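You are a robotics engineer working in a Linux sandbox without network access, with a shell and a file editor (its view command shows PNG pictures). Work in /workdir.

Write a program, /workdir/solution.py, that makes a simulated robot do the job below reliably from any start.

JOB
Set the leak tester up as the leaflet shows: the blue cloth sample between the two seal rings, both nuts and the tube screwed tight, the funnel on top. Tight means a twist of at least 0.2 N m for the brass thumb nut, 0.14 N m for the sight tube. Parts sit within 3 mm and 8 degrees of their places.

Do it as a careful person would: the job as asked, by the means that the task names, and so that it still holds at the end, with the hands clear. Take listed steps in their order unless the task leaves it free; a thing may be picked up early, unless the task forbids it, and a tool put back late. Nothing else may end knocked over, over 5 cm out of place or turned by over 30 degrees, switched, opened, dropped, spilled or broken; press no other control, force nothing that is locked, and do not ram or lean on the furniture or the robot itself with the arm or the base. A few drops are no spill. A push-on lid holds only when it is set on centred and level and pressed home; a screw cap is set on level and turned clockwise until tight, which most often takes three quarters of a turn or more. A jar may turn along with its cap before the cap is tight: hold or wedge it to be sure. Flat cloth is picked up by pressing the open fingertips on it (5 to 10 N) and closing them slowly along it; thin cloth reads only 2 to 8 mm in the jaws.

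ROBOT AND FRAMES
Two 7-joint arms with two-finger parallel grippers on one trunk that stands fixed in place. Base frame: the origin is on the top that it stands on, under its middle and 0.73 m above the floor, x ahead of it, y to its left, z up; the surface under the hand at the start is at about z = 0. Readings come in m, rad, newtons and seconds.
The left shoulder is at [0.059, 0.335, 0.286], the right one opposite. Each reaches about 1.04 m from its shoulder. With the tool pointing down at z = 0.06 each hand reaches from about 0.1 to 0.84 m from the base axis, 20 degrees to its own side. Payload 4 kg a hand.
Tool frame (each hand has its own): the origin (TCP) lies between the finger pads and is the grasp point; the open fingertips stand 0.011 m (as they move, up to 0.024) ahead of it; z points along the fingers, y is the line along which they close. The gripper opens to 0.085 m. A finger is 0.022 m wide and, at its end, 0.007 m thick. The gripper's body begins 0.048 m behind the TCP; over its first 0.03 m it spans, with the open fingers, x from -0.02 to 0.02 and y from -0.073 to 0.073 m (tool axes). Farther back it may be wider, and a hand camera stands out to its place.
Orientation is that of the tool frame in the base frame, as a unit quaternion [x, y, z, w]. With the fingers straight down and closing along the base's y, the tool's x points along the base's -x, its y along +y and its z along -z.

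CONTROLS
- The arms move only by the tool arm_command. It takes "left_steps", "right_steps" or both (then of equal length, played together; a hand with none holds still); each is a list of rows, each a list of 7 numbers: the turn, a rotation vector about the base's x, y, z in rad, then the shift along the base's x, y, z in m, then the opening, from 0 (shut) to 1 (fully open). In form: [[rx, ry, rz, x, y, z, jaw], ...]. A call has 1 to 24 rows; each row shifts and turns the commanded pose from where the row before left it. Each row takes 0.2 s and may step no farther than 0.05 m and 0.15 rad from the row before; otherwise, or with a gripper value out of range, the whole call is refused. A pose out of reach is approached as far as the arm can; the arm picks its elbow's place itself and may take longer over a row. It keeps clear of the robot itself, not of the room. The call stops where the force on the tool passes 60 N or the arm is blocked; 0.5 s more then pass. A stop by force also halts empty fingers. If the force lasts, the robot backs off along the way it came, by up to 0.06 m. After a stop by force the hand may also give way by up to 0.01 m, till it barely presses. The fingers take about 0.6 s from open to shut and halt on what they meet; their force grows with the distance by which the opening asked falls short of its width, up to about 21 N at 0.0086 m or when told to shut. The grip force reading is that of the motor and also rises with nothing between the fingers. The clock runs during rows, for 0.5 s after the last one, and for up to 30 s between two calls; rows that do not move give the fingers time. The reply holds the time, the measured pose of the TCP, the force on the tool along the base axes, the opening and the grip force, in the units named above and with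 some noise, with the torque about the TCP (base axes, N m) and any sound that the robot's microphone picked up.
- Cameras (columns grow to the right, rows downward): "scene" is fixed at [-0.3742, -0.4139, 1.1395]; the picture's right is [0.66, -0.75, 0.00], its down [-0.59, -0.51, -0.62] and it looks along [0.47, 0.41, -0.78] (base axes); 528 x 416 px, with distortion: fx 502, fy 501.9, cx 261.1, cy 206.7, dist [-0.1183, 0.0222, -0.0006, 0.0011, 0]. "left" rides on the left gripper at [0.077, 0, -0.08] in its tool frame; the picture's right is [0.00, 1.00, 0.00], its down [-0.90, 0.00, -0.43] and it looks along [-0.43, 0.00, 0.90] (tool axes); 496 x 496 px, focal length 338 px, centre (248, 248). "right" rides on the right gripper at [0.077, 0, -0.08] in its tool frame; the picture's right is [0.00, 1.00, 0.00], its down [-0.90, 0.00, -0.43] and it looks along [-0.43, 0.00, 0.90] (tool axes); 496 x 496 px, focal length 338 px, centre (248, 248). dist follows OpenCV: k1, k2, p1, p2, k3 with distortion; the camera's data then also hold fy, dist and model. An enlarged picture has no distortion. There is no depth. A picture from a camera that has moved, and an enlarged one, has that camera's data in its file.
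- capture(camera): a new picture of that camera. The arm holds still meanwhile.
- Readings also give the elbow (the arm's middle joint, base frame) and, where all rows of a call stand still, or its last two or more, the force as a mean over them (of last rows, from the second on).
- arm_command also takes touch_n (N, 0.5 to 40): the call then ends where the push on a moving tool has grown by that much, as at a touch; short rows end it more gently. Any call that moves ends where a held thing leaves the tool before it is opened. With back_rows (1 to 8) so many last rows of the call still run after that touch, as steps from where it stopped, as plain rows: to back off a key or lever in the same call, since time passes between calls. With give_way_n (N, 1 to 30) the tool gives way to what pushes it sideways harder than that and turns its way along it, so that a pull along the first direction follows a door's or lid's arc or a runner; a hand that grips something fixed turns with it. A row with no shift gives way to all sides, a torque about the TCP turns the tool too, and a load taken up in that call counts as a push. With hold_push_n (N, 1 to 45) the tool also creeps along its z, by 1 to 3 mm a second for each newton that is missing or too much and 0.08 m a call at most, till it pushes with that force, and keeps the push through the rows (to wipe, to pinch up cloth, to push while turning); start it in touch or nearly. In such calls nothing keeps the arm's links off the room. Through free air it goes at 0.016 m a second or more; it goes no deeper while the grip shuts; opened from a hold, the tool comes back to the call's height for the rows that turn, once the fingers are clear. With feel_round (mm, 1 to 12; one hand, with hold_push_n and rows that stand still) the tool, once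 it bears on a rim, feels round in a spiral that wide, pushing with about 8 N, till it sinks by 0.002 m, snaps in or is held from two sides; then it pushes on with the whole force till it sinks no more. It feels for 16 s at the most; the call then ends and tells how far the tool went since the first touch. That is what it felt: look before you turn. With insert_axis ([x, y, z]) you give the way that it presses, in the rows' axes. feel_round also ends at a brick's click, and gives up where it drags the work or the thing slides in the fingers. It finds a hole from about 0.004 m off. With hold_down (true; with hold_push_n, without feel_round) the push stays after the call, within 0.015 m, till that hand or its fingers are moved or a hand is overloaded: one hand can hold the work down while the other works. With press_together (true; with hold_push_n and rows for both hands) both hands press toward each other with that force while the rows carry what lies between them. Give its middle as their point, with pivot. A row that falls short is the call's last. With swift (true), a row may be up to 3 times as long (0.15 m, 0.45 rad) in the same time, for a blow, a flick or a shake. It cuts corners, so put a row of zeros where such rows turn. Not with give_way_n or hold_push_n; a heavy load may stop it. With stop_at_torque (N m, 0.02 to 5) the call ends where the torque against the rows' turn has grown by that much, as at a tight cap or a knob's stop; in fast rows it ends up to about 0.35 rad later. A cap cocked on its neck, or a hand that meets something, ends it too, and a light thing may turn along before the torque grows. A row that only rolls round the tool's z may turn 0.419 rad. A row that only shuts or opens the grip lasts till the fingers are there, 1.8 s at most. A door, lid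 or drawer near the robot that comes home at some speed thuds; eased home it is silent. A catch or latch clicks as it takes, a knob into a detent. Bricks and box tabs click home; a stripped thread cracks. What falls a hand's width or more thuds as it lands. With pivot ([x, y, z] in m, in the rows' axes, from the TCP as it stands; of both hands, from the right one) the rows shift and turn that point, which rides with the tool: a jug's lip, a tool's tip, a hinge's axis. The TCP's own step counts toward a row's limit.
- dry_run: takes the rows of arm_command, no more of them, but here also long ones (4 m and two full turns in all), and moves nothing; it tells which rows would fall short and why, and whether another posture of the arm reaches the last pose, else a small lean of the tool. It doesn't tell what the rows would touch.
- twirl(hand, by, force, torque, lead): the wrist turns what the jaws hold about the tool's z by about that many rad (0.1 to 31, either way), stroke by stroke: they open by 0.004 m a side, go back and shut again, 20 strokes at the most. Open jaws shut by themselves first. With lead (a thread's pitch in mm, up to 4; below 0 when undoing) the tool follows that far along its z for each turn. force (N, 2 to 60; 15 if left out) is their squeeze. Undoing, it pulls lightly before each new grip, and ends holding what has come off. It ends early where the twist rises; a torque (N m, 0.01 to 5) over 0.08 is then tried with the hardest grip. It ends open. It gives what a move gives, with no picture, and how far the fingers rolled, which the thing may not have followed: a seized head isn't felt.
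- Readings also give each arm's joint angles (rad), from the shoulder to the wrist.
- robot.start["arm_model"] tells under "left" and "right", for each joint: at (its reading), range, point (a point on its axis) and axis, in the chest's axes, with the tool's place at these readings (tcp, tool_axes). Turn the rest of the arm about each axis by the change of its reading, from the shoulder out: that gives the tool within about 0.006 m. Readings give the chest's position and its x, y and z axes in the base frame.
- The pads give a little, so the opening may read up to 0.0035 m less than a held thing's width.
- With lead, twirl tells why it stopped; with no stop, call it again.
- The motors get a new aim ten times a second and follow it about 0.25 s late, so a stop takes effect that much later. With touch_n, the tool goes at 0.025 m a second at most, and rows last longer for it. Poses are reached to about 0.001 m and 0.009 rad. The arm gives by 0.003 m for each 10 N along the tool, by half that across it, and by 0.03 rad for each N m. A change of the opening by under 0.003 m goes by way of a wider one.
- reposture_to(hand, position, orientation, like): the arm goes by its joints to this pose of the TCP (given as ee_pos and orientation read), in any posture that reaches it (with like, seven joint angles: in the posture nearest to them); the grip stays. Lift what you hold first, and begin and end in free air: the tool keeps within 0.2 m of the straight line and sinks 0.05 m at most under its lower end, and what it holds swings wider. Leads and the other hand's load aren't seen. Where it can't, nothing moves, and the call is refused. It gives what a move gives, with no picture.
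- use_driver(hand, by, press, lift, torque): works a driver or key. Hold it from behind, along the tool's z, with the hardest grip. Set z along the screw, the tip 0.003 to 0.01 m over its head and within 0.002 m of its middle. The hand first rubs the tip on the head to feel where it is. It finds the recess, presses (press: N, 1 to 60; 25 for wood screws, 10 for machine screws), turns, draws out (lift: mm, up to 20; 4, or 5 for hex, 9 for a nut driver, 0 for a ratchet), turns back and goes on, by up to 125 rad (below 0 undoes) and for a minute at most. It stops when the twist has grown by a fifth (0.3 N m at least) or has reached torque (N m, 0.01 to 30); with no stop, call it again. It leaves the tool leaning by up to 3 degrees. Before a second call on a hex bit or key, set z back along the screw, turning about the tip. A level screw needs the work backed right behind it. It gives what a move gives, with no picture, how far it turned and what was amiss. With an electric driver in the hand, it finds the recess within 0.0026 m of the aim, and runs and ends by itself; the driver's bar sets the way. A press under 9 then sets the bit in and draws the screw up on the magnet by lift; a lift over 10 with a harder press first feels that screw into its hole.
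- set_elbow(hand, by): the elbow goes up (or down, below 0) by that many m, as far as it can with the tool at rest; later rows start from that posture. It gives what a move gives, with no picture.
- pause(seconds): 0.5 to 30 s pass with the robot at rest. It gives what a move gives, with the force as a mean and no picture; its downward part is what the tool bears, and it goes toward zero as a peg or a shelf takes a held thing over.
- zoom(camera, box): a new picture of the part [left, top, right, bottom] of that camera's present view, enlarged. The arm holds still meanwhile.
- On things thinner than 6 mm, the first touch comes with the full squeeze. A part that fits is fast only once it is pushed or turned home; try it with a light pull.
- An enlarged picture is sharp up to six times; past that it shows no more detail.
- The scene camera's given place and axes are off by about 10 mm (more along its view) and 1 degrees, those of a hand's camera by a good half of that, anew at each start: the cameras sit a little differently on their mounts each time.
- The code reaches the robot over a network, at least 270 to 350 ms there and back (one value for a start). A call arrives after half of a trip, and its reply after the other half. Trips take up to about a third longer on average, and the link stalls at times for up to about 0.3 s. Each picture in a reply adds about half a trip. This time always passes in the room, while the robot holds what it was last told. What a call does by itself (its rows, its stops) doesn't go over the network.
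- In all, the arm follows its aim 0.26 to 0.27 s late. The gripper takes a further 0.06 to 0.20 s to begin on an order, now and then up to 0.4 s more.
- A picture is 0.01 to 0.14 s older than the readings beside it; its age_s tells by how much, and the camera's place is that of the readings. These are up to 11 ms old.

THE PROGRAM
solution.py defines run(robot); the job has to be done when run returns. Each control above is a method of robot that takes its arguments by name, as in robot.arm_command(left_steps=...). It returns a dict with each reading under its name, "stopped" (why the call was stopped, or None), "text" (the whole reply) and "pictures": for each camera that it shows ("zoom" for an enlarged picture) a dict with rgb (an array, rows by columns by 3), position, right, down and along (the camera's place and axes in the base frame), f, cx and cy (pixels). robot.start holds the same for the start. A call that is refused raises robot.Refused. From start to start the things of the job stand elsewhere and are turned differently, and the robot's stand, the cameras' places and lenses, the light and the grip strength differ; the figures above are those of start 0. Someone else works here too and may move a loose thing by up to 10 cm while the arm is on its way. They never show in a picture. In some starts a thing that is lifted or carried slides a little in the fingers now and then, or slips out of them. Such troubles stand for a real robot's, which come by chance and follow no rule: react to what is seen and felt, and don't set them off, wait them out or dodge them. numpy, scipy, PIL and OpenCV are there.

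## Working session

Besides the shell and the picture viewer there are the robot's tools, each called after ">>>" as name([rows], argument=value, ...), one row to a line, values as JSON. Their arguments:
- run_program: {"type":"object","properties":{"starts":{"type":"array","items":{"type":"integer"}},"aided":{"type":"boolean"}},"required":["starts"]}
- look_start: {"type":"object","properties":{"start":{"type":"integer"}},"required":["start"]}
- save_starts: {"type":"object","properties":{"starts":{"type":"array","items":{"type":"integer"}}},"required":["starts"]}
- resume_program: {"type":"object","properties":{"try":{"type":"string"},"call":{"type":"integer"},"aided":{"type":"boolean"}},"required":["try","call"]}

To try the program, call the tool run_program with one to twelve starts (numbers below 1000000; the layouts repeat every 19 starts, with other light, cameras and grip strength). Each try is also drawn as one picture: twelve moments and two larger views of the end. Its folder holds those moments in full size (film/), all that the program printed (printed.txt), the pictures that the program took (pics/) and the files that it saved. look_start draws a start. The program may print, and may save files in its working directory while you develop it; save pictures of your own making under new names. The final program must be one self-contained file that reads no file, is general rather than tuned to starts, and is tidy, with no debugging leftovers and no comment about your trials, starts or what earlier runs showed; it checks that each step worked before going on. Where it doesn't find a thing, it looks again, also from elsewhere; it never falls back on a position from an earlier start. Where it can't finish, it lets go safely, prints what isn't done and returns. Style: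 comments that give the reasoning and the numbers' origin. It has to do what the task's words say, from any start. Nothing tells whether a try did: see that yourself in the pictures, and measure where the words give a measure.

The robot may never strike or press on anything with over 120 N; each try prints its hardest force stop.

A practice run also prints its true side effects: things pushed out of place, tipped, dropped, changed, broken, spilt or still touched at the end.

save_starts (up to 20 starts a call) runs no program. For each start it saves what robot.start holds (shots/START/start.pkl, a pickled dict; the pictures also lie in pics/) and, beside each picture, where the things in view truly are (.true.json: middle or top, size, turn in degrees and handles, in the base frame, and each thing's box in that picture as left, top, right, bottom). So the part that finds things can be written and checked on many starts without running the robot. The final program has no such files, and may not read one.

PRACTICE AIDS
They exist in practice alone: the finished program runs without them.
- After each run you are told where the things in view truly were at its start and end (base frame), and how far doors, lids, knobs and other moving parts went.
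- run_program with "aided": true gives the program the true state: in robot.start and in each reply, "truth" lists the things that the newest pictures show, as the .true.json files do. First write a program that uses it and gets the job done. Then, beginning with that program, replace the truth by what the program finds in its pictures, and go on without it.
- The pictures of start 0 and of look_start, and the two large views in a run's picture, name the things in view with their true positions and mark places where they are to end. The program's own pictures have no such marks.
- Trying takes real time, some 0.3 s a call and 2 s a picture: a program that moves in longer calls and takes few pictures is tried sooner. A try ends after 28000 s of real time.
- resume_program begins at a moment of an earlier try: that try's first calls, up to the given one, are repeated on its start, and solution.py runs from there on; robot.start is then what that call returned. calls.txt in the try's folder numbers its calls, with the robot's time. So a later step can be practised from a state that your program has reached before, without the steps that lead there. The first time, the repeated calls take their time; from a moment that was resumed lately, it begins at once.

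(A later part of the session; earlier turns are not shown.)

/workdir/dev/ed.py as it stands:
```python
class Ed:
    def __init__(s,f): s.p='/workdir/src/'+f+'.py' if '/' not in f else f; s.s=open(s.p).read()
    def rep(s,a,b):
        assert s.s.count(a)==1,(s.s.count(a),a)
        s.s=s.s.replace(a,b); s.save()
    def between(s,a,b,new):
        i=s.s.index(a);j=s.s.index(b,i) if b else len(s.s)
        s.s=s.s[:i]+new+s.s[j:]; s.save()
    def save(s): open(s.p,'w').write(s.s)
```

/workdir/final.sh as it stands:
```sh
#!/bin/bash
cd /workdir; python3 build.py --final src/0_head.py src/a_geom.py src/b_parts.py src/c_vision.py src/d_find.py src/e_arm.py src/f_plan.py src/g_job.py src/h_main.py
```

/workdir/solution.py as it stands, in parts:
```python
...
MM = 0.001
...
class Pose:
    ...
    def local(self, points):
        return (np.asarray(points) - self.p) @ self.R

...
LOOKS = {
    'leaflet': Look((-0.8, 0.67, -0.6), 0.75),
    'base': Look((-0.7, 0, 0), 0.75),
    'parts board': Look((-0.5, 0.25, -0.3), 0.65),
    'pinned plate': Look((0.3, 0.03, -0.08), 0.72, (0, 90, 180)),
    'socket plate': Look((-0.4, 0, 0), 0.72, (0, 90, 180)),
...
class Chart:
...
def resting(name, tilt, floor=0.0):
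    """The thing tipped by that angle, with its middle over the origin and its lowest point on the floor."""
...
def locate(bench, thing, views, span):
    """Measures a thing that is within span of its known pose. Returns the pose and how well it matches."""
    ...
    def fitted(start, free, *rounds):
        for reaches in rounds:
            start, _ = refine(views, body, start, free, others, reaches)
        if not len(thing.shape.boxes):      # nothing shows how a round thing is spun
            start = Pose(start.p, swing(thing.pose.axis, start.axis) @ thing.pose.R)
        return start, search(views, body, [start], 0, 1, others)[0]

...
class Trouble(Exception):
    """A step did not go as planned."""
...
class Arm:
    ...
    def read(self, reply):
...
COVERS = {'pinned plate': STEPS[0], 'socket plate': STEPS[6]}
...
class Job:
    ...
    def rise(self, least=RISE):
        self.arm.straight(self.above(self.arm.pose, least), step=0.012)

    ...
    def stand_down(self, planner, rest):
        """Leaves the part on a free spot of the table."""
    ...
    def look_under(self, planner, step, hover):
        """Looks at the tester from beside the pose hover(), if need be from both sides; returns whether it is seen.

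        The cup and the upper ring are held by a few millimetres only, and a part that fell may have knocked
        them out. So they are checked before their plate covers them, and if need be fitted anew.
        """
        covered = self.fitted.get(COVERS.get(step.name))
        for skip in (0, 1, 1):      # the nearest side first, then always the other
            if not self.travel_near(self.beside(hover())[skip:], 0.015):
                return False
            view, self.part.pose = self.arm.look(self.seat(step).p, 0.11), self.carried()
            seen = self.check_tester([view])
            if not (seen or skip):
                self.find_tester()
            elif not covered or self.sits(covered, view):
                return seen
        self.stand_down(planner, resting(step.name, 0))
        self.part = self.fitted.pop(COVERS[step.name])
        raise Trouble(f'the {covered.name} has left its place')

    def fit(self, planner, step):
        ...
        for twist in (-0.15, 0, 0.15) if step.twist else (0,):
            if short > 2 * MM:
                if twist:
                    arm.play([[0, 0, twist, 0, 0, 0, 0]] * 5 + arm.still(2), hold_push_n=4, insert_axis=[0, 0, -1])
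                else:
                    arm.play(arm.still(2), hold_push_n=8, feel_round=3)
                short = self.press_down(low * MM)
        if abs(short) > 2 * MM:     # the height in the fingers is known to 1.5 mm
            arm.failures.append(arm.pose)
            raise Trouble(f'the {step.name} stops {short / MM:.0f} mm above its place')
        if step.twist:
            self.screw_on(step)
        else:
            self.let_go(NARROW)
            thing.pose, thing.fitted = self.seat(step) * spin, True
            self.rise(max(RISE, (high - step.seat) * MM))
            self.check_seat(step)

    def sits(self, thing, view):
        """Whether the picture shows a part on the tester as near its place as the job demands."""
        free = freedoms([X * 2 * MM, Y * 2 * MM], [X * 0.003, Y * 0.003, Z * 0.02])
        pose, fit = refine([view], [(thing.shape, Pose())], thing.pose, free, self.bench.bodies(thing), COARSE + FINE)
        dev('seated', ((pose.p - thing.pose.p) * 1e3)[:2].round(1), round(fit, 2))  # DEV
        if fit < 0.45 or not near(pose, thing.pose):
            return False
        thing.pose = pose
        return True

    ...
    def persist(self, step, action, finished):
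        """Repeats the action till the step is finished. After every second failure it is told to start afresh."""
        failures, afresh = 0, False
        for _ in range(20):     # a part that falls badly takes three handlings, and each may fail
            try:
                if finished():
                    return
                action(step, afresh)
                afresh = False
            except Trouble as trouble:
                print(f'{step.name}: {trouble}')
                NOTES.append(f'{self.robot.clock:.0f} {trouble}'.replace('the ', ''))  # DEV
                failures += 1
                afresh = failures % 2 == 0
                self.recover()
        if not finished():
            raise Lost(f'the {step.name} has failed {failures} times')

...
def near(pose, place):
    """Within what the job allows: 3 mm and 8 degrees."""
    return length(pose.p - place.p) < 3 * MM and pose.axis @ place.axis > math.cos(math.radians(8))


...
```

```bash
cd /workdir && cat > /tmp/e3.py <<'EOF'
exec(open('dev/ed.py').read())
g=Ed('g_job')
g.rep("        if fit < 0.45 or not near(pose, thing.pose):\n","        if fit < 0.72 * LOOKS[thing.name].match or not near(pose, thing.pose):     # others' edges give about half\n")
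g.rep('''        self.stand_down(planner, resting(step.name, 0))
        self.part = self.fitted.pop(COVERS[step.name])
        raise Trouble(f'the {covered.name} has left its place')
''','''        self.part = self.uncover(planner, step)
        raise Trouble(f'the {covered.name} has left its place')

    def uncover(self, planner, step):
        """Stands the plate down again, so that what it is to cover can be fitted anew; returns that part."""
        self.stand_down(planner, resting(step.name, 0))
        return self.fitted.pop(COVERS[step.name])
''')
g.rep('''            arm.failures.append(arm.pose)
            raise Trouble(f'the {step.name} stops''','''            arm.failures.append(arm.pose)
            if step.name in COVERS and 0 < short < 4.5 * MM:    # a ring that rides on a pin stands 3.5 mm proud
                self.rise()
                self.uncover(planner, step).fitted = False
                self.part = None
            raise Trouble(f'the {step.name} stops''')
EOF
python3 /tmp/e3.py; ./final.sh; awk 'length>120{print FILENAME": "FNR}' solution.py; grep -nE "dev\b|TAG|LOG|NOTES|\.dev|DEV" solution.py; python3 -m pyflakes solution.py 2>&1 | head; wc -l solution.py; sed -n 1,215p solution.py
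```

```text
solution.py: 717
python3.13: No module named pyflakes
1965 solution.py
"""Sets the leak tester up as its leaflet shows.

The leaflet's order is: drip cup, two spacer posts, pinned plate, seal ring, sample hoop (the blue cloth),
seal ring, socket plate, two thumb nuts, sight tube, funnel. The base stays where it stands.

1. Survey. The hand cameras look all round. Each thing is found by matching the edges of a simple model of
   it, and the base, seen from several sides, serves to calibrate both cameras.
2. Each step. A planner picks the arm and the grip. The part is measured again from close by, taken, and
   measured in the fingers; the tester is measured; the part goes down by touch, and both the height at
   which it is borne and a picture must show that it is home. Nuts and tube are turned till the twist rises.
3. Mishaps. A part that has been moved or has slipped is sought again and taken as it lies, if need be by
   standing it up on a free spot first.

Lengths are in m unless MM or a comment says otherwise, angles in rad, poses in the base frame.
"""
import collections
import functools
import itertools
import math
import re
import typing

import cv2
import numpy as np
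from scipy.spatial import cKDTree
from scipy.spatial.transform import Rotation

MM = 0.001
X, Y, Z = np.eye(3)


# ---------------------------------------------------------------- geometry

def turn(vector):
    return Rotation.from_rotvec(vector).as_matrix()


def turn_of(R):
    return Rotation.from_matrix(R).as_rotvec()


def length(v):
    return float(np.linalg.norm(v))


def unit(v):
    return v / np.maximum(np.linalg.norm(v, axis=-1, keepdims=True), 1e-12)


def wrap(angle):
    return (angle + math.pi) % (2 * math.pi) - math.pi


def heading(angle):
    return np.array([math.cos(angle), math.sin(angle), 0.0])


def bearing(v):
    return math.atan2(v[1], v[0])


def swing(a, b):
    """The smallest rotation that takes the direction a to b."""
    axis = np.cross(a, b)
    return turn(unit(axis if length(axis) > 1e-9 else X) * math.atan2(length(axis), a @ b))


class Pose:
    """A frame: origin p, axes in the columns of R."""

    def __init__(self, p=(0, 0, 0), R=np.eye(3)):
        self.p, self.R = np.array(p, float), np.array(R, float)

    def __mul__(self, other):
        return Pose(self.p + self.R @ other.p, self.R @ other.R)

    def __call__(self, points):
        return np.asarray(points) @ self.R.T + self.p

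    def local(self, points):
        return (np.asarray(points) - self.p) @ self.R

    def inverse(self):
        return Pose(-self.R.T @ self.p, self.R.T)

    def moved(self, shift, rotation=(0, 0, 0)):
        return Pose(self.p + shift, turn(rotation) @ self.R)

    @property
    def axis(self):
        return self.R[:, 2]

    @property
    def yaw(self):
        return bearing(self.R[:, 0])


def level(x, y, z=0.0, yaw=0.0):
    return Pose((x, y, z), turn(Z * yaw))


class Shape:
    """A solid, given in mm: rounds and bores (x, y, z0, z1, r0, r1) and boxes (x0, x1, y0, y1, z0, z1).

    Above the height clear_from it is transparent. Its colour is taken within the box patch, else all over.
    """

    def __init__(self, rounds=(), bores=(), boxes=(), clear_from=1000, patch=None):
        self.rounds, self.bores, self.boxes = (np.reshape(a, (-1, 6)) * MM for a in (rounds, bores, boxes))
        self.clear_from = clear_from * MM
        spans = [(x - max(r), x + max(r), y - max(r), y + max(r), z0, z1) for x, y, z0, z1, *r in self.rounds]
        spans = np.array(spans + list(self.boxes))
        self.low, self.high = spans[:, ::2].min(0), spans[:, 1::2].max(0)
        self.middle, self.size = (self.low + self.high) / 2, length(self.high - self.low)
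        self.patch = np.reshape(patch, (3, 2)).T * MM if patch else (self.low, self.high)

    def holds(self, P):
        """Which points lie inside, by 0.1 mm or more so that grazing rays pass."""
        x, y, z = np.moveaxis(P, -1, 0)

        def in_round(cx, cy, z0, z1, r0, r1, more):
            r = r0 + (r1 - r0) * (z - z0) / (z1 - z0) + more
            return (z > z0 - more) & (z < z1 + more) & ((x - cx) ** 2 + (y - cy) ** 2 < r * r)

        inside = np.zeros(x.shape, bool)
        for part in self.rounds:
            inside |= in_round(*part, -0.1 * MM)
        for box in self.boxes:
            inside |= ((P > box[::2] + 0.1 * MM) & (P < box[1::2] - 0.1 * MM)).all(-1)
        for part in self.bores:
            inside &= ~in_round(*part, 0.1 * MM)
        return inside

    def hides(self, P, eye):
        """Which points this solid hides from the eye (all in its own frame)."""
        ray = unit(eye - P) + 1e-12
        a, b = (self.low - P) / ray, (self.high - P) / ray
        near = np.maximum(np.minimum(a, b).max(1), 0.5 * MM)
        far = np.minimum(np.maximum(a, b).min(1), np.linalg.norm(eye - P, axis=1))
        hidden = far > near
        steps = near[hidden, None] + (far - near)[hidden, None] * np.linspace(0, 1, 40) ** 1.5
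        along = P[hidden, None] + ray[hidden, None] * steps[..., None]
        hidden[hidden] = (self.holds(along) & (along[..., 2] < self.clear_from)).any(1)
        return hidden

    def edges(self, eye, step):
        """Points along the edges and silhouettes that the eye sees, and their directions."""
        pieces = []

        def line(a, b):
            a, b = np.array(a), np.array(b)
            n = round(length(b - a) / step)
            pieces.append(np.c_[a + np.outer((np.arange(n) + 0.5) / max(n, 1), b - a), np.tile(unit(b - a), (n, 1))])

        rims = {(x, y, z, r) for x, y, z0, z1, r0, r1 in [*self.rounds, *self.bores] for z, r in ((z0, r0), (z1, r1))}
        for x, y, z, r in sorted(rims):
            a = np.linspace(0, 2 * np.pi, max(8, int(2 * np.pi * r / step)), endpoint=False)
            pieces.append(np.c_[x + r * np.cos(a), y + r * np.sin(a), z + 0 * a, -np.sin(a), np.cos(a), 0 * a])
        for x, y, z0, z1, r0, r1 in self.rounds:
            d = eye - (x, y, z0)
            grazing = (r0 + (r1 - r0) / (z1 - z0) * d[2]) / max(length(d[:2]), 1e-9)
            for side in (-1, 1) if abs(grazing) < 1 else ():
                out = heading(bearing(d) + side * math.acos(grazing))
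                line(out * r0 + (x, y, z0), out * r1 + (x, y, z1))
        for x0, x1, y0, y1, z0, z1 in self.boxes:
            corners = [(x0, y0), (x1, y0), (x1, y1), (x0, y1)]
            for i, z in itertools.product(range(4), {z0, z1}):
                line((*corners[i], z), (*corners[i - 1], z))
        found = np.vstack(pieces)
        found = found[~self.hides(found[:, :3], eye)]
        return found[:, :3], found[:, 3:]

    def skin(self):
        """Points some 5 mm apart on the surface, for clearances."""
        def spread(a, b):
            return np.linspace(a, b, 1 + math.ceil((b - a) / (5 * MM)))

        points = []
        for x, y, z0, z1, r0, r1 in self.rounds:
            for z in spread(z0, z1):
                r = np.interp(z, (z0, z1), (r0, r1))
                points += [heading(a / r) * r + (x, y, z) for a in spread(0, 2 * np.pi * r)]
        for x0, x1, y0, y1, z0, z1 in self.boxes:
            points += itertools.product(spread(x0, x1), spread(y0, y1), {z0, z1})
        return np.array(points)

    def filling(self):
        """Some 300 points spread through the solid."""
        points = np.random.default_rng(0).uniform(*self.patch, (5000, 3))
        return points[self.holds(points)][:300]

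    def distance(self, P):
        """From the boxes to the nearest of the points; below 0 where one lies inside."""
        out = np.maximum(self.boxes[:, ::2] - P[:, None], P[:, None] - self.boxes[:, 1::2])
        return (np.linalg.norm(np.maximum(out, 0), axis=2) + np.minimum(out.max(2), 0)).min(initial=1.0)

    def corners(self):
        return np.array([c for b in self.boxes for c in itertools.product(b[:2], b[2:4], b[4:])])

    def crate(self):
        """The box round it."""
        return Shape(boxes=[np.c_[self.low, self.high].ravel() / MM])


# ---------------------------------------------------------------- the things

# All sizes (mm) are measured in enlarged pictures. A part's origin is the middle of its underside.
STUD = 60   # from the base's middle to each stud
HOLES = [(s * STUD, 0, 0, 9, 3.85, 3.85) for s in (-1, 1)]
SHAPES = {
    'base': Shape(boxes=[(-95, 95, -55, 55, 4.8, 14.4)],
```

```bash
cd /workdir && sed -n 710,722p solution.py
```

```text
    return sum((abs(tint - LOOKS[thing.name].tint) < TINT_RANGE).all() for tint in tints) >= max(len(shown) / 2, 1)


def likeness(bench, thing, views):
    """How well the pictures bear out a thing near its pose (1: as usual). Sets the pose to the one measured."""
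    shown, match = showing(bench, thing, views), 0.0
    if thing.name not in GRIPS:     # large things are plain in one picture, and are sought before the cameras agree
        for pose, score, view, P in [(*locate(bench, thing, [view], 0.02), view, thing.pose.local(P)) for view, P in shown]:
            if score > match and coloured(thing, [(view, pose(P))]):
                thing.pose, match = pose, score
    elif coloured(thing, shown):
        thing.pose, match = locate(bench, thing, [view for view, _ in shown], 6 * MM)
        match *= 1 if len(shown) > 1 else 0.85
```

```bash
cd /workdir && cat > /tmp/e4.py <<'EOF'
exec(open('dev/ed.py').read())
d=Ed('d_find')
d.rep('''        for pose, score, view, P in [(*locate(bench, thing, [view], 0.02), view, thing.pose.local(P)) for view, P in shown]:
''','''        fits = [(*locate(bench, thing, [view], 0.02), view, thing.pose.local(P)) for view, P in shown]
        for pose, score, view, P in fits:
''')
g=Ed('g_job')
g.rep("            except Trouble as trouble:\n","            except (Trouble, self.robot.Refused) as trouble:\n")
EOF
python3 /tmp/e4.py; ./final.sh; awk 'length>120{print FILENAME": "FNR}' solution.py; grep -nE "dev\b|TAG|LOG|NOTES|\.dev|DEV|\.text" solution.py; python3 - <<'EOF'
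import ast,builtins,re
src=open('/workdir/solution.py').read();t=ast.parse(src)
defs={n.name for n in ast.walk(t) if isinstance(n,(ast.FunctionDef,ast.ClassDef))}|{n.id for n in ast.walk(t) if isinstance(n,ast.Name) and isinstance(n.ctx,ast.Store)}|{a.arg for n in ast.walk(t) if isinstance(n,ast.arguments) for a in n.args+n.kwonlyargs+[x for x in(n.vararg,n.kwarg) if x]}|{(a.asname or a.name).split('.')[0] for n in ast.walk(t) if isinstance(n,(ast.Import,ast.ImportFrom)) for a in n.names}|{n.name for n in ast.walk(t) if isinstance(n,ast.ExceptHandler)}
print('undefined',{n.id for n in ast.walk(t) if isinstance(n,ast.Name)}-defs-set(dir(builtins)))
print('once',[d for d in defs if d and len(re.findall(r'\b'+d+r'\b',src))<2])
EOF
cp -r src old/src_022; cp solution.py old/final_022.py; sed -n '/def look_under/,/# -- threads/p' solution.py; tail -30 solution.py
```

```text
undefined set()
once ['__call__', '__mul__']
    def look_under(self, planner, step, hover):
        """Looks at the tester from beside the pose hover(), if need be from both sides; returns whether it is seen.

        The cup and the upper ring are held by a few millimetres only, and a part that fell may have knocked
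        them out. So they are checked before their plate covers them, and if need be fitted anew.
        """
        covered = self.fitted.get(COVERS.get(step.name))
        for skip in (0, 1, 1):      # the nearest side first, then always the other
            if not self.travel_near(self.beside(hover())[skip:], 0.015):
                return False
            view, self.part.pose = self.arm.look(self.seat(step).p, 0.11), self.carried()
            seen = self.check_tester([view])
            if not (seen or skip):
                self.find_tester()
            elif not covered or self.sits(covered, view):
                return seen
        self.part = self.uncover(planner, step)
        raise Trouble(f'the {covered.name} has left its place')

    def uncover(self, planner, step):
        """Stands the plate down again, so that what it is to cover can be fitted anew; returns that part."""
        self.stand_down(planner, resting(step.name, 0))
        return self.fitted.pop(COVERS[step.name])

    def fit(self, planner, step):
        """Puts the part in the hand onto the tester."""
        arm, thing, end = self.arm, self.part, planner.seatings[self.arm][1]
        spin = self.seat(step).inverse() * end
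        high, low = max(step.entry, 98) + 20, step.start or step.seat       # high: clear of the studs too

        def tool_for(z):
            return standing(self.seat(step) * spin, z * MM) * self.in_hand.inverse()

        # A plate or the funnel hides its seat from right above.
        seen = width(step.name) > 0.05 and self.look_under(planner, step, lambda: tool_for(high))
        self.go(tool_for(high))
        view = arm.look(self.carried()(thing.shape.middle) if seen else self.seat(step).p + Z * 0.02, 0.09)
        if not self.check_hold(view) or length((self.in_hand.p - grip_on(step.name).inverse().p)[:2]) > 0.012:
            raise Trouble(f'the {step.name} sits badly in the fingers')
        if not (seen or self.check_tester([view])):
            self.find_tester()
            self.go(tool_for(high))
        arm.settle(tool_for(high), 1.5 * MM, 5 * MM)
        arm.straight(tool_for(step.entry + 5), step=0.012)
        arm.settle(tool_for(step.entry + 5), 0.35 * MM, 1.5 * MM)       # the holes leave 0.4 to 1 mm of play
        short = self.press_down(low * MM)
        # A thread's first turn catches on the rim, and a twist lets it drop in. Else (0) the hand feels round.
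        for twist in (-0.15, 0, 0.15) if step.twist else (0,):
            if short > 2 * MM:
                if twist:
                    arm.play([[0, 0, twist, 0, 0, 0, 0]] * 5 + arm.still(2), hold_push_n=4, insert_axis=[0, 0, -1])
                else:
                    arm.play(arm.still(2), hold_push_n=8, feel_round=3)
                short = self.press_down(low * MM)
        if abs(short) > 2 * MM:     # the height in the fingers is known to 1.5 mm
            arm.failures.append(arm.pose)
            if step.name in COVERS and 0 < short < 4.5 * MM:    # a ring that rides on a pin stands 3.5 mm proud
                self.rise()
                self.uncover(planner, step).fitted = False
                self.part = None
            raise Trouble(f'the {step.name} stops {short / MM:.0f} mm above its place')
        if step.twist:
            self.screw_on(step)
        else:
            self.let_go(NARROW)
            thing.pose, thing.fitted = self.seat(step) * spin, True
            self.rise(max(RISE, (high - step.seat) * MM))
            self.check_seat(step)

    def sits(self, thing, view):
        """Whether the picture shows a part on the tester as near its place as the job demands."""
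        free = freedoms([X * 2 * MM, Y * 2 * MM], [X * 0.003, Y * 0.003, Z * 0.02])
        pose, fit = refine([view], [(thing.shape, Pose())], thing.pose, free, self.bench.bodies(thing), COARSE + FINE)
        if fit < 0.72 * LOOKS[thing.name].match or not near(pose, thing.pose):     # others' edges give about half
            return False
        thing.pose = pose
        return True

    def check_seat(self, step):
        """Looks at the part, now that the hand is off it."""
        if not self.sits(self.part, self.look_at_part(self.part.pose)):
            raise Trouble(f'the {step.name} does not sit as it should')
        self.fitted[step] = self.part

    # -- threads
                self.stand_down(planner, self.plan.rest or resting(self.part.name, 0))
            except Trouble:
                self.arm.straight(self.arm.pose.moved(Z * -self.arm.pose.p[2]), touch_n=3)
                self.let_go(WIDE)
                self.rise()
        for arm in self.arms:
            self.park(arm)

    def run(self):
        for stage in (self.assemble, self.clear_away):
            try:
                stage()
            except (Lost, Trouble, self.robot.Refused) as error:
                print(f'Stopped: {error}')
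        left = [f'fit the {step.name}' for step in STEPS if step not in self.fitted]
        left += [f'tighten the {step.name}' for step in STEPS if step.twist and step not in self.tight]
        print('Not done: ' + ', '.join(left) if left else 'The leak tester is set up.')


class Lost(Exception):
    """The job can't go on."""


def near(pose, place):
    """Within what the job allows: 3 mm and 8 degrees."""
    return length(pose.p - place.p) < 3 * MM and pose.axis @ place.axis > math.cos(math.radians(8))


def run(robot):
    Job(robot).run()
```

>>> run_program(starts=[133,134,135,136,137,138], aided=false)

```text
start 133: the program ran to its end; ended at 1789 s after 605 calls; force stops 0; side effects: none; picture: runs/022_start133/film.png
truly, at the start (base frame, m): tester base middle [0.387, 0.124, 0.049], turned 94.0 degrees; drip cup middle [0.279, 0.314, 0.013], turned 17.0 degrees; spacer post middle [0.239, 0.094, 0.02], turned -11.0 degrees; spacer post middle [0.218, 0.225, 0.02], turned 91.0 degrees; pinned plate middle [0.138, 0.47, 0.011], turned -140.0 degrees; seal ring middle [0.249, -0.086, 0.019], turned -77.0 degrees; seal ring middle [0.28, -0.223, 0.019], turned -77.0 degrees; sample hoop middle [0.264, -0.155, 0.019], turned -77.0 degrees; socket plate middle [0.374, 0.485, 0.011], turned -25.0 degrees; funnel middle [0.346, -0.182, 0.034], turned -77.0 degrees; brass thumb nut middle [0.396, 0.327, 0.007], turned 36.0 degrees; brass thumb nut middle [0.358, 0.384, 0.007], turned -118.0 degrees; sight tube middle [0.326, -0.053, 0.078], turned -103.0 degrees; tester leaflet middle [0.564, 0.198, 0.133], turned -91.0 degrees; parts board middle [0.3, -0.147, 0.014], turned -77.0 degrees
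truly, at the end (base frame, m): tester base middle [0.387, 0.125, 0.049], turned 94.0 degrees; drip cup middle [0.387, 0.125, 0.028], turned -8.0 degrees; spacer post middle [0.391, 0.065, 0.035], turned 64.0 degrees; pinned plate middle [0.386, 0.124, 0.066], turned -86.0 degrees; sample hoop middle [0.386, 0.124, 0.071], turned -13.0 degrees; socket plate middle [0.386, 0.124, 0.089], turned -86.0 degrees; funnel middle [0.386, 0.123, 0.234], turned -43.0 degrees; brass thumb nut middle [0.391, 0.065, 0.095], turned -67.0 degrees; brass thumb nut middle [0.382, 0.185, 0.095], turned 45.0 degrees; sight tube middle [0.386, 0.124, 0.158], turned -91.0 degrees
The leak tester is set up.

start 134: the program ran to its end; ended at 1645 s after 565 calls; force stops 0; side effects: none; picture: runs/022_start134/film.png
truly, at the start (base frame, m): tester base middle [0.172, 0.106, 0.049], turned 153.0 degrees; drip cup middle [0.373, -0.077, 0.013], turned 80.0 degrees; spacer post middle [0.445, -0.114, 0.02], turned 73.0 degrees; spacer post middle [0.363, 0.305, 0.02], turned 58.0 degrees; pinned plate middle [0.22, 0.317, 0.011], turned -39.0 degrees; seal ring middle [0.254, -0.19, 0.019], turned -110.0 degrees; seal ring middle [0.205, -0.321, 0.019], turned -110.0 degrees; sample hoop middle [0.23, -0.255, 0.019], turned -110.0 degrees; socket plate middle [0.579, 0.369, 0.011], turned -173.0 degrees; funnel middle [0.283, -0.323, 0.034], turned -110.0 degrees; brass thumb nut middle [0.435, 0.21, 0.007], turned -99.0 degrees; brass thumb nut middle [0.421, 0.15, 0.007], turned -110.0 degrees; sight tube middle [0.324, -0.189, 0.078], turned 138.0 degrees; tester leaflet middle [0.611, 0.058, 0.133], turned -90.0 degrees; parts board middle [0.264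, -0.268, 0.014], turned -110.0 degrees
truly, at the end (base frame, m): tester base middle [0.171, 0.106, 0.049], turned 153.0 degrees; drip cup middle [0.171, 0.106, 0.028], turned 143.0 degrees; pinned plate middle [0.172, 0.106, 0.066], turned -27.0 degrees; sample hoop middle [0.172, 0.106, 0.071], turned -63.0 degrees; socket plate middle [0.171, 0.106, 0.089], turned 153.0 degrees; funnel middle [0.171, 0.107, 0.234], turned -131.0 degrees; brass thumb nut middle [0.225, 0.079, 0.095], turned 173.0 degrees; brass thumb nut middle [0.118, 0.134, 0.095], turned -146.0 degrees; sight tube middle [0.171, 0.106, 0.158], turned -168.0 degrees; parts board middle [0.264, -0.268, 0.014], turned -110.0 degrees
funnel: the fingers are empty
The leak tester is set up.

start 135: the program ran to its end; ended at 1558 s after 528 calls; force stops 0; side effects: none; picture: runs/022_start135/film.png
truly, at the start (base frame, m): tester base middle [0.258, 0.151, 0.049], turned 46.0 degrees; drip cup middle [0.425, 0.483, 0.013], turned 86.0 degrees; spacer post middle [0.41, 0.125, 0.02], turned -141.0 degrees; pinned plate middle [0.324, 0.361, 0.011], turned 90.0 degrees; seal ring middle [0.16, -0.059, 0.019], turned -60.0 degrees; sample hoop middle [0.195, -0.119, 0.019], turned -60.0 degrees; socket plate middle [0.553, 0.551, 0.011], turned -142.0 degrees; funnel middle [0.282, -0.122, 0.034], turned -60.0 degrees; brass thumb nut middle [0.42, 0.242, 0.007], turned -9.0 degrees; brass thumb nut middle [0.428, 0.384, 0.007], turned -46.0 degrees; sight tube middle [0.215, -0.029, 0.078], turned 139.0 degrees; tester leaflet middle [0.569, 0.18, 0.133], turned -90.0 degrees; parts board middle [0.227, -0.101, 0.014], turned -60.0 degrees
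truly, at the end (base frame, m): tester base middle [0.258, 0.151, 0.049], turned 46.0 degrees; drip cup middle [0.257, 0.151, 0.028], turned 73.0 degrees; spacer post middle [0.215, 0.108, 0.035], turned -168.0 degrees; pinned plate middle [0.258, 0.152, 0.066], turned 46.0 degrees; sample hoop middle [0.258, 0.152, 0.071], turned -58.0 degrees; socket plate middle [0.257, 0.152, 0.089], turned -134.0 degrees; funnel middle [0.258, 0.152, 0.234], turned -44.0 degrees; brass thumb nut middle [0.216, 0.108, 0.095], turned -69.0 degrees; brass thumb nut middle [0.299, 0.195, 0.094], turned 163.0 degrees; sight tube middle [0.257, 0.152, 0.158], turned 117.0 degrees
spacer post: the right hand finds no way to [0.18 0.25 0.08]
spacer post: the right hand finds no way to [0.1  0.08 0.08]
spacer post: the right hand finds no way to [0.1  0.18 0.08]
spacer post: the right hand finds no way to [0.12 0.05 0.08]
The leak tester is set up.

start 136: the program ran to its end; ended at 1453 s after 612 calls; force stops 0; side effects: none; picture: runs/022_start136/film.png
truly, at the start (base frame, m): tester base middle [0.255, 0.097, 0.049], turned -82.0 degrees; drip cup middle [0.21, 0.278, 0.013], turned -85.0 degrees; spacer post middle [0.11, 0.121, 0.02], turned -135.0 degrees; spacer post middle [0.355, 0.254, 0.02], turned 114.0 degrees; pinned plate middle [0.106, 0.518, 0.011], turned 36.0 degrees; seal ring middle [0.178, -0.139, 0.019], turned -60.0 degrees; seal ring middle [0.247, -0.261, 0.019], turned -60.0 degrees; sample hoop middle [0.212, -0.2, 0.019], turned -60.0 degrees; socket plate middle [0.433, 0.483, 0.011], turned 176.0 degrees; funnel middle [0.299, -0.202, 0.034], turned -60.0 degrees; brass thumb nut middle [0.347, 0.303, 0.007], turned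 -62.0 degrees; brass thumb nut middle [0.376, 0.358, 0.007], turned 83.0 degrees; sight tube middle [0.218, -0.084, 0.078], turned 169.0 degrees; tester leaflet middle [0.516, 0.042, 0.133], turned -87.0 degrees; parts board middle [0.244, -0.182, 0.014], turned -60.0 degrees
truly, at the end (base frame, m): tester base middle [0.255, 0.097, 0.049], turned -82.0 degrees; drip cup middle [0.256, 0.097, 0.028], turned -92.0 degrees; spacer post middle [0.264, 0.038, 0.035], turned 106.0 degrees; pinned plate middle [0.255, 0.097, 0.066], turned 98.0 degrees; seal ring middle [0.291, 0.112, 0.037], turned -84.0 degrees; sample hoop middle [0.255, 0.096, 0.072], turned -97.0 degrees; socket plate middle [0.433, 0.483, 0.011], turned 176.0 degrees; funnel middle [0.299, -0.202, 0.034], turned -60.0 degrees; brass thumb nut middle [0.347, 0.303, 0.007], turned -62.0 degrees; brass thumb nut middle [0.376, 0.358, 0.007], turned 83.0 degrees; sight tube middle [0.218, -0.084, 0.078], turned 169.0 degrees
pinned plate: the pinned plate is not where it was
pinned plate: the pinned plate stops 5 mm above its place
seal ring: the fingers are empty
Stopped: the seal ring is nowhere to be seen
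Not done: fit the seal ring, fit the socket plate, fit the thumb nut, fit the thumb nut, fit the sight tube, fit the funnel, tighten the thumb nut, tighten the thumb nut, tighten the sight tube

start 137: the program ran to its end; ended at 1894 s after 659 calls; force stops 0; side effects: none; picture: runs/022_start137/film.png
truly, at the start (base frame, m): tester base middle [0.37, 0.226, 0.049], turned 98.0 degrees; drip cup middle [0.399, 0.037, 0.013], turned 137.0 degrees; spacer post middle [0.571, 0.474, 0.02], turned -133.0 degrees; seal ring middle [0.332, -0.082, 0.019], turned -92.0 degrees; seal ring middle [0.328, -0.222, 0.019], turned -92.0 degrees; sample hoop middle [0.33, -0.152, 0.019], turned -92.0 degrees; socket plate middle [0.384, 0.482, 0.011], turned 62.0 degrees; funnel middle [0.444, -0.278, 0.019], turned -127.0 degrees; brass thumb nut middle [0.483, 0.166, 0.007], turned -75.0 degrees; brass thumb nut middle [0.479, 0.257, 0.007], turned -105.0 degrees; sight tube middle [0.405, -0.109, 0.078], turned -92.0 degrees; tester leaflet middle [0.62, 0.14, 0.133], turned -92.0 degrees; parts board middle [0.366, -0.153, 0.014], turned -92.0 degrees
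truly, at the end (base frame, m): tester base middle [0.37, 0.226, 0.049], turned 98.0 degrees; drip cup middle [0.37, 0.225, 0.028], turned 145.0 degrees; spacer post middle [0.378, 0.166, 0.035], turned 175.0 degrees; spacer post middle [0.362, 0.286, 0.035], turned 64.0 degrees; pinned plate middle [0.37, 0.225, 0.066], turned -82.0 degrees; sample hoop middle [0.369, 0.225, 0.071], turned 20.0 degrees; socket plate middle [0.37, 0.226, 0.089], turned -82.0 degrees; funnel middle [0.37, 0.226, 0.234], turned 5.0 degrees; brass thumb nut middle [0.361, 0.285, 0.095], turned -147.0 degrees; brass thumb nut middle [0.379, 0.167, 0.095], turned 152.0 degrees; sight tube middle [0.37, 0.226, 0.158], turned -83.0 degrees
pinned plate: the fingers are empty
pinned plate: the pinned plate stops 6 mm above its place
The leak tester is set up.

start 138: the program ran to its end; ended at 1656 s after 572 calls; force stops 0; side effects: none; picture: runs/022_start138/film.png
truly, at the start (base frame, m): tester base middle [0.243, 0.128, 0.049], turned -81.0 degrees; drip cup middle [0.447, -0.099, 0.013], turned -99.0 degrees; spacer post middle [0.195, 0.309, 0.02], turned -174.0 degrees; pinned plate middle [0.335, 0.358, 0.011], turned -97.0 degrees; seal ring middle [0.284, -0.1, 0.019], turned -107.0 degrees; seal ring middle [0.243, -0.234, 0.019], turned -107.0 degrees; sample hoop middle [0.263, -0.167, 0.019], turned -107.0 degrees; socket plate middle [0.465, 0.374, 0.011], turned 41.0 degrees; funnel middle [0.308, -0.284, 0.03], turned -59.0 degrees; brass thumb nut middle [0.462, 0.139, 0.007], turned 60.0 degrees; brass thumb nut middle [0.478, 0.243, 0.007], turned -175.0 degrees; sight tube middle [0.383, -0.004, 0.015], turned 163.0 degrees;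 parts board middle [0.298, -0.178, 0.014], turned -107.0 degrees; tester leaflet middle [0.619, 0.03, 0.133], turned -90.0 degrees
truly, at the end (base frame, m): tester base middle [0.243, 0.128, 0.049], turned -81.0 degrees; drip cup middle [0.242, 0.127, 0.028], turned -105.0 degrees; spacer post middle [0.234, 0.188, 0.035], turned 21.0 degrees; spacer post middle [0.253, 0.068, 0.035], turned 165.0 degrees; pinned plate middle [0.243, 0.128, 0.066], turned 98.0 degrees; sample hoop middle [0.242, 0.127, 0.071], turned -114.0 degrees; socket plate middle [0.242, 0.128, 0.089], turned -81.0 degrees; funnel middle [0.242, 0.128, 0.234], turned -36.0 degrees; brass thumb nut middle [0.252, 0.069, 0.095], turned 16.0 degrees; brass thumb nut middle [0.234, 0.187, 0.094], turned 70.0 degrees; sight tube middle [0.242, 0.128, 0.158], turned 19.0 degrees
The leak tester is set up.
```

View /workdir/runs/022_start136/film.png

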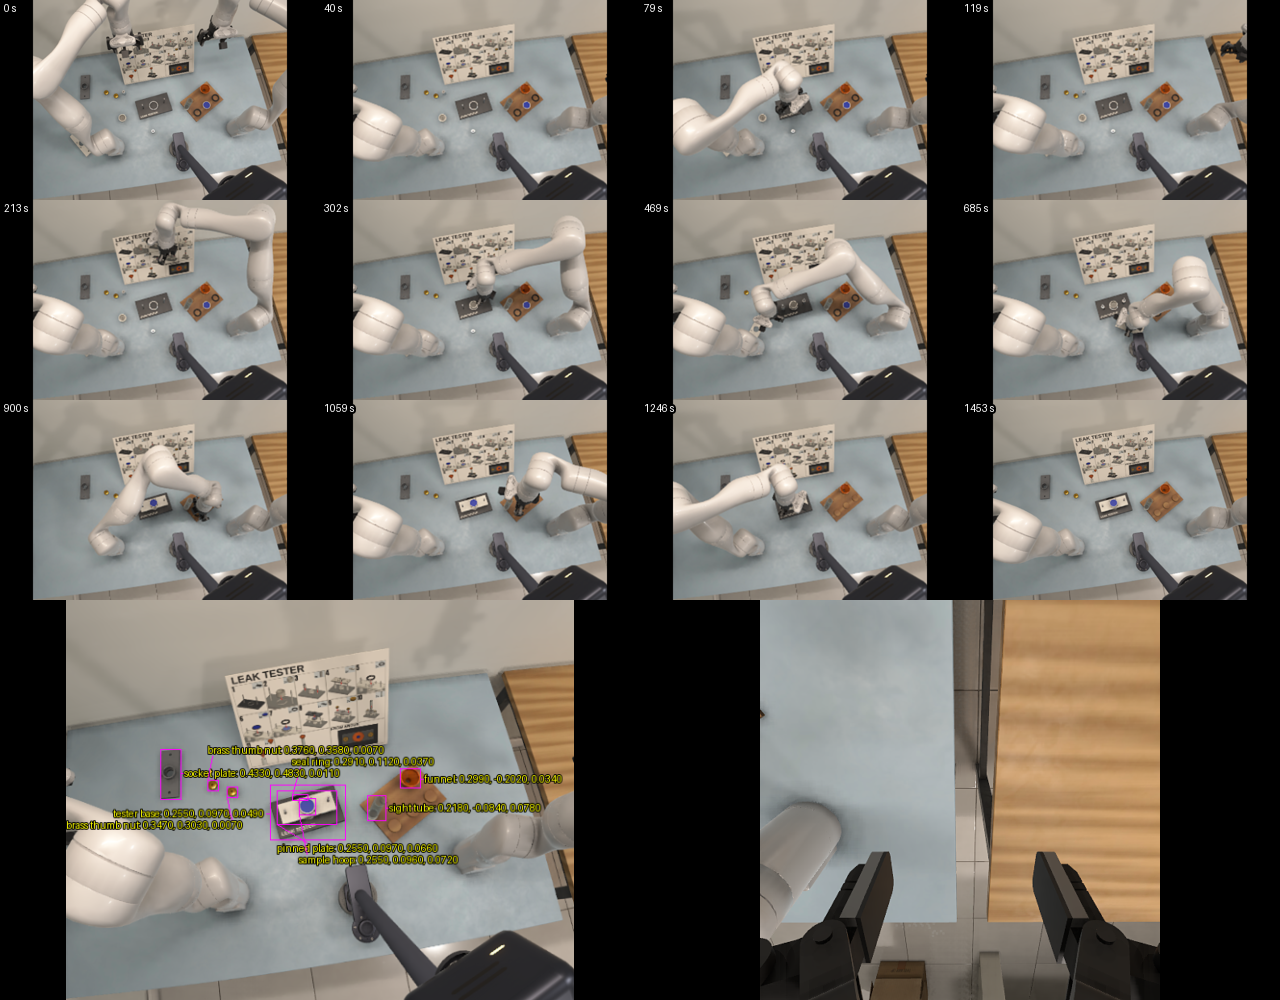

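```bash
cd /workdir; ls runs/022_start136 runs/022_start136/pics | head -30; ls runs/022_start136/pics | wc -l; tail -5 runs/022_start136/calls.txt | cut -c1-250; grep -n "left the tool" runs/022_start136/calls.txt | cut -c1-300
```

```text
runs/022_start136:
calls.txt
film
film.png
pics
printed.txt
solution.py

runs/022_start136/pics:
000_left.json
000_left.png
000_right.json
000_right.png
000_scene.json
000_scene.png
013_right.json
013_right.png
017_right.json
017_right.png
024_left.json
024_left.png
027_left.json
027_left.png
031_left.json
031_left.png
035_zoom.json
035_zoom.png
039_zoom.json
039_zoom.png
043_zoom.json
276
608 1428.3 s capture
609 1428.9 s zoom
610 1444.1 s dry_run
611 1449.9 s arm_command
612 1452.4 s arm_command
```

```bash
cd /workdir && awk '$2>1040' runs/022_start136/calls.txt | grep -E "zoom|capture" | tr '\n' ';' | cut -c1-2500; ls runs/022_start136/pics/*.png | tail -50 | xargs -n1 basename | tr '\n' ' '; cat runs/022_start136/pics/$(ls runs/022_start136/pics | grep json | tail -1); head -20 sheet.py
```

```text
474 1045.3 s capture;481 1060.8 s capture;484 1066.0 s capture;488 1083.2 s capture;493 1119.6 s capture;494 1120.2 s zoom;497 1125.3 s capture;498 1125.9 s zoom;501 1131.0 s capture;502 1131.5 s zoom;505 1145.8 s capture;506 1146.3 s zoom;509 1151.1 s capture;510 1151.7 s zoom;513 1156.8 s capture;514 1157.4 s zoom;518 1178.3 s capture;519 1178.8 s zoom;522 1184.3 s capture;523 1184.9 s zoom;526 1190.5 s capture;527 1191.0 s zoom;531 1216.2 s capture;532 1216.7 s zoom;535 1221.9 s capture;536 1222.4 s zoom;539 1227.5 s capture;540 1228.1 s zoom;546 1258.7 s capture;550 1266.9 s capture;557 1285.0 s capture;561 1293.5 s capture;564 1297.8 s capture;567 1302.2 s capture;571 1310.1 s capture;579 1331.2 s capture;583 1342.9 s capture;587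 1380.9 s capture;588 1381.5 s zoom;591 1386.6 s capture;592 1387.2 s zoom;595 1392.5 s capture;596 1393.1 s zoom;600 1415.0 s capture;601 1415.6 s zoom;604 1422.2 s capture;605 1422.8 s zoom;608 1428.3 s capture;609 1428.9 s zoom;
521_left.png 525_left.png 533_right.png 536_right.png 540_right.png 546_left.png 547_zoom.png 550_left.png 551_zoom.png 554_left.png 555_zoom.png 558_left.png 559_zoom.png 562_left.png 563_zoom.png 566_left.png 567_zoom.png 571_left.png 572_zoom.png 576_left.png 577_zoom.png 580_left.png 581_zoom.png 585_left.png 586_zoom.png 589_left.png 590_zoom.png 593_left.png 594_zoom.png 601_right.png 605_right.png 612_left.png 616_left.png 619_left.png 622_left.png 626_left.png 635_right.png 639_right.png 643_right.png 644_zoom.png 648_right.png 649_zoom.png 652_right.png 653_zoom.png 657_right.png 658_zoom.png 661_right.png 662_zoom.png 665_right.png 666_zoom.png {"position": [0.184, 0.0312, 0.4022], "right": [0.2893, -0.9572, -0.0034], "down": [-0.8619, -0.2621, 0.4341], "along": [-0.4164, -0.1226, -0.9008], "f": 1213.9, "cx": 237.2, "cy": 357.6, "age_s": 0.083}import sys
from PIL import Image
def sheet(files,out,cols=2,rot=0,scale=1):
    ims=[Image.open(f).convert('RGB').rotate(rot) for f in files]
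    if scale!=1: ims=[i.resize((int(i.width*scale),int(i.height*scale)),Image.LANCZOS) for i in ims]
    w=max(i.width for i in ims);h=max(i.height for i in ims)
    rows=(len(ims)+cols-1)//cols
    S=Image.new('RGB',(w*cols,h*rows))
    for k,i in enumerate(ims): S.paste(i,((k%cols)*w,(k//cols)*h))
    S.save(out)
if __name__=='__main__':
    sheet(sys.argv[5:],sys.argv[1],int(sys.argv[2]),float(sys.argv[3]),float(sys.argv[4]))
```

```bash
cd /workdir && ls runs/022_start136/pics/*.png | tail -62 | head -14 | xargs -n1 basename | tr '\n' ' '; P=runs/022_start136/pics; python3 sheet.py v/s136a.png 6 0 0.55 $(ls $P/*.png | tail -62 | head -30); python3 sheet.py v/s136b.png 6 0 0.55 $(ls $P/*.png | tail -32)
```

```text
485_zoom.png 489_left.png 490_zoom.png 493_left.png 494_zoom.png 497_left.png 498_zoom.png 504_right.png 507_right.png 512_left.png 515_left.png 518_left.png 521_left.png 525_left.png 
```

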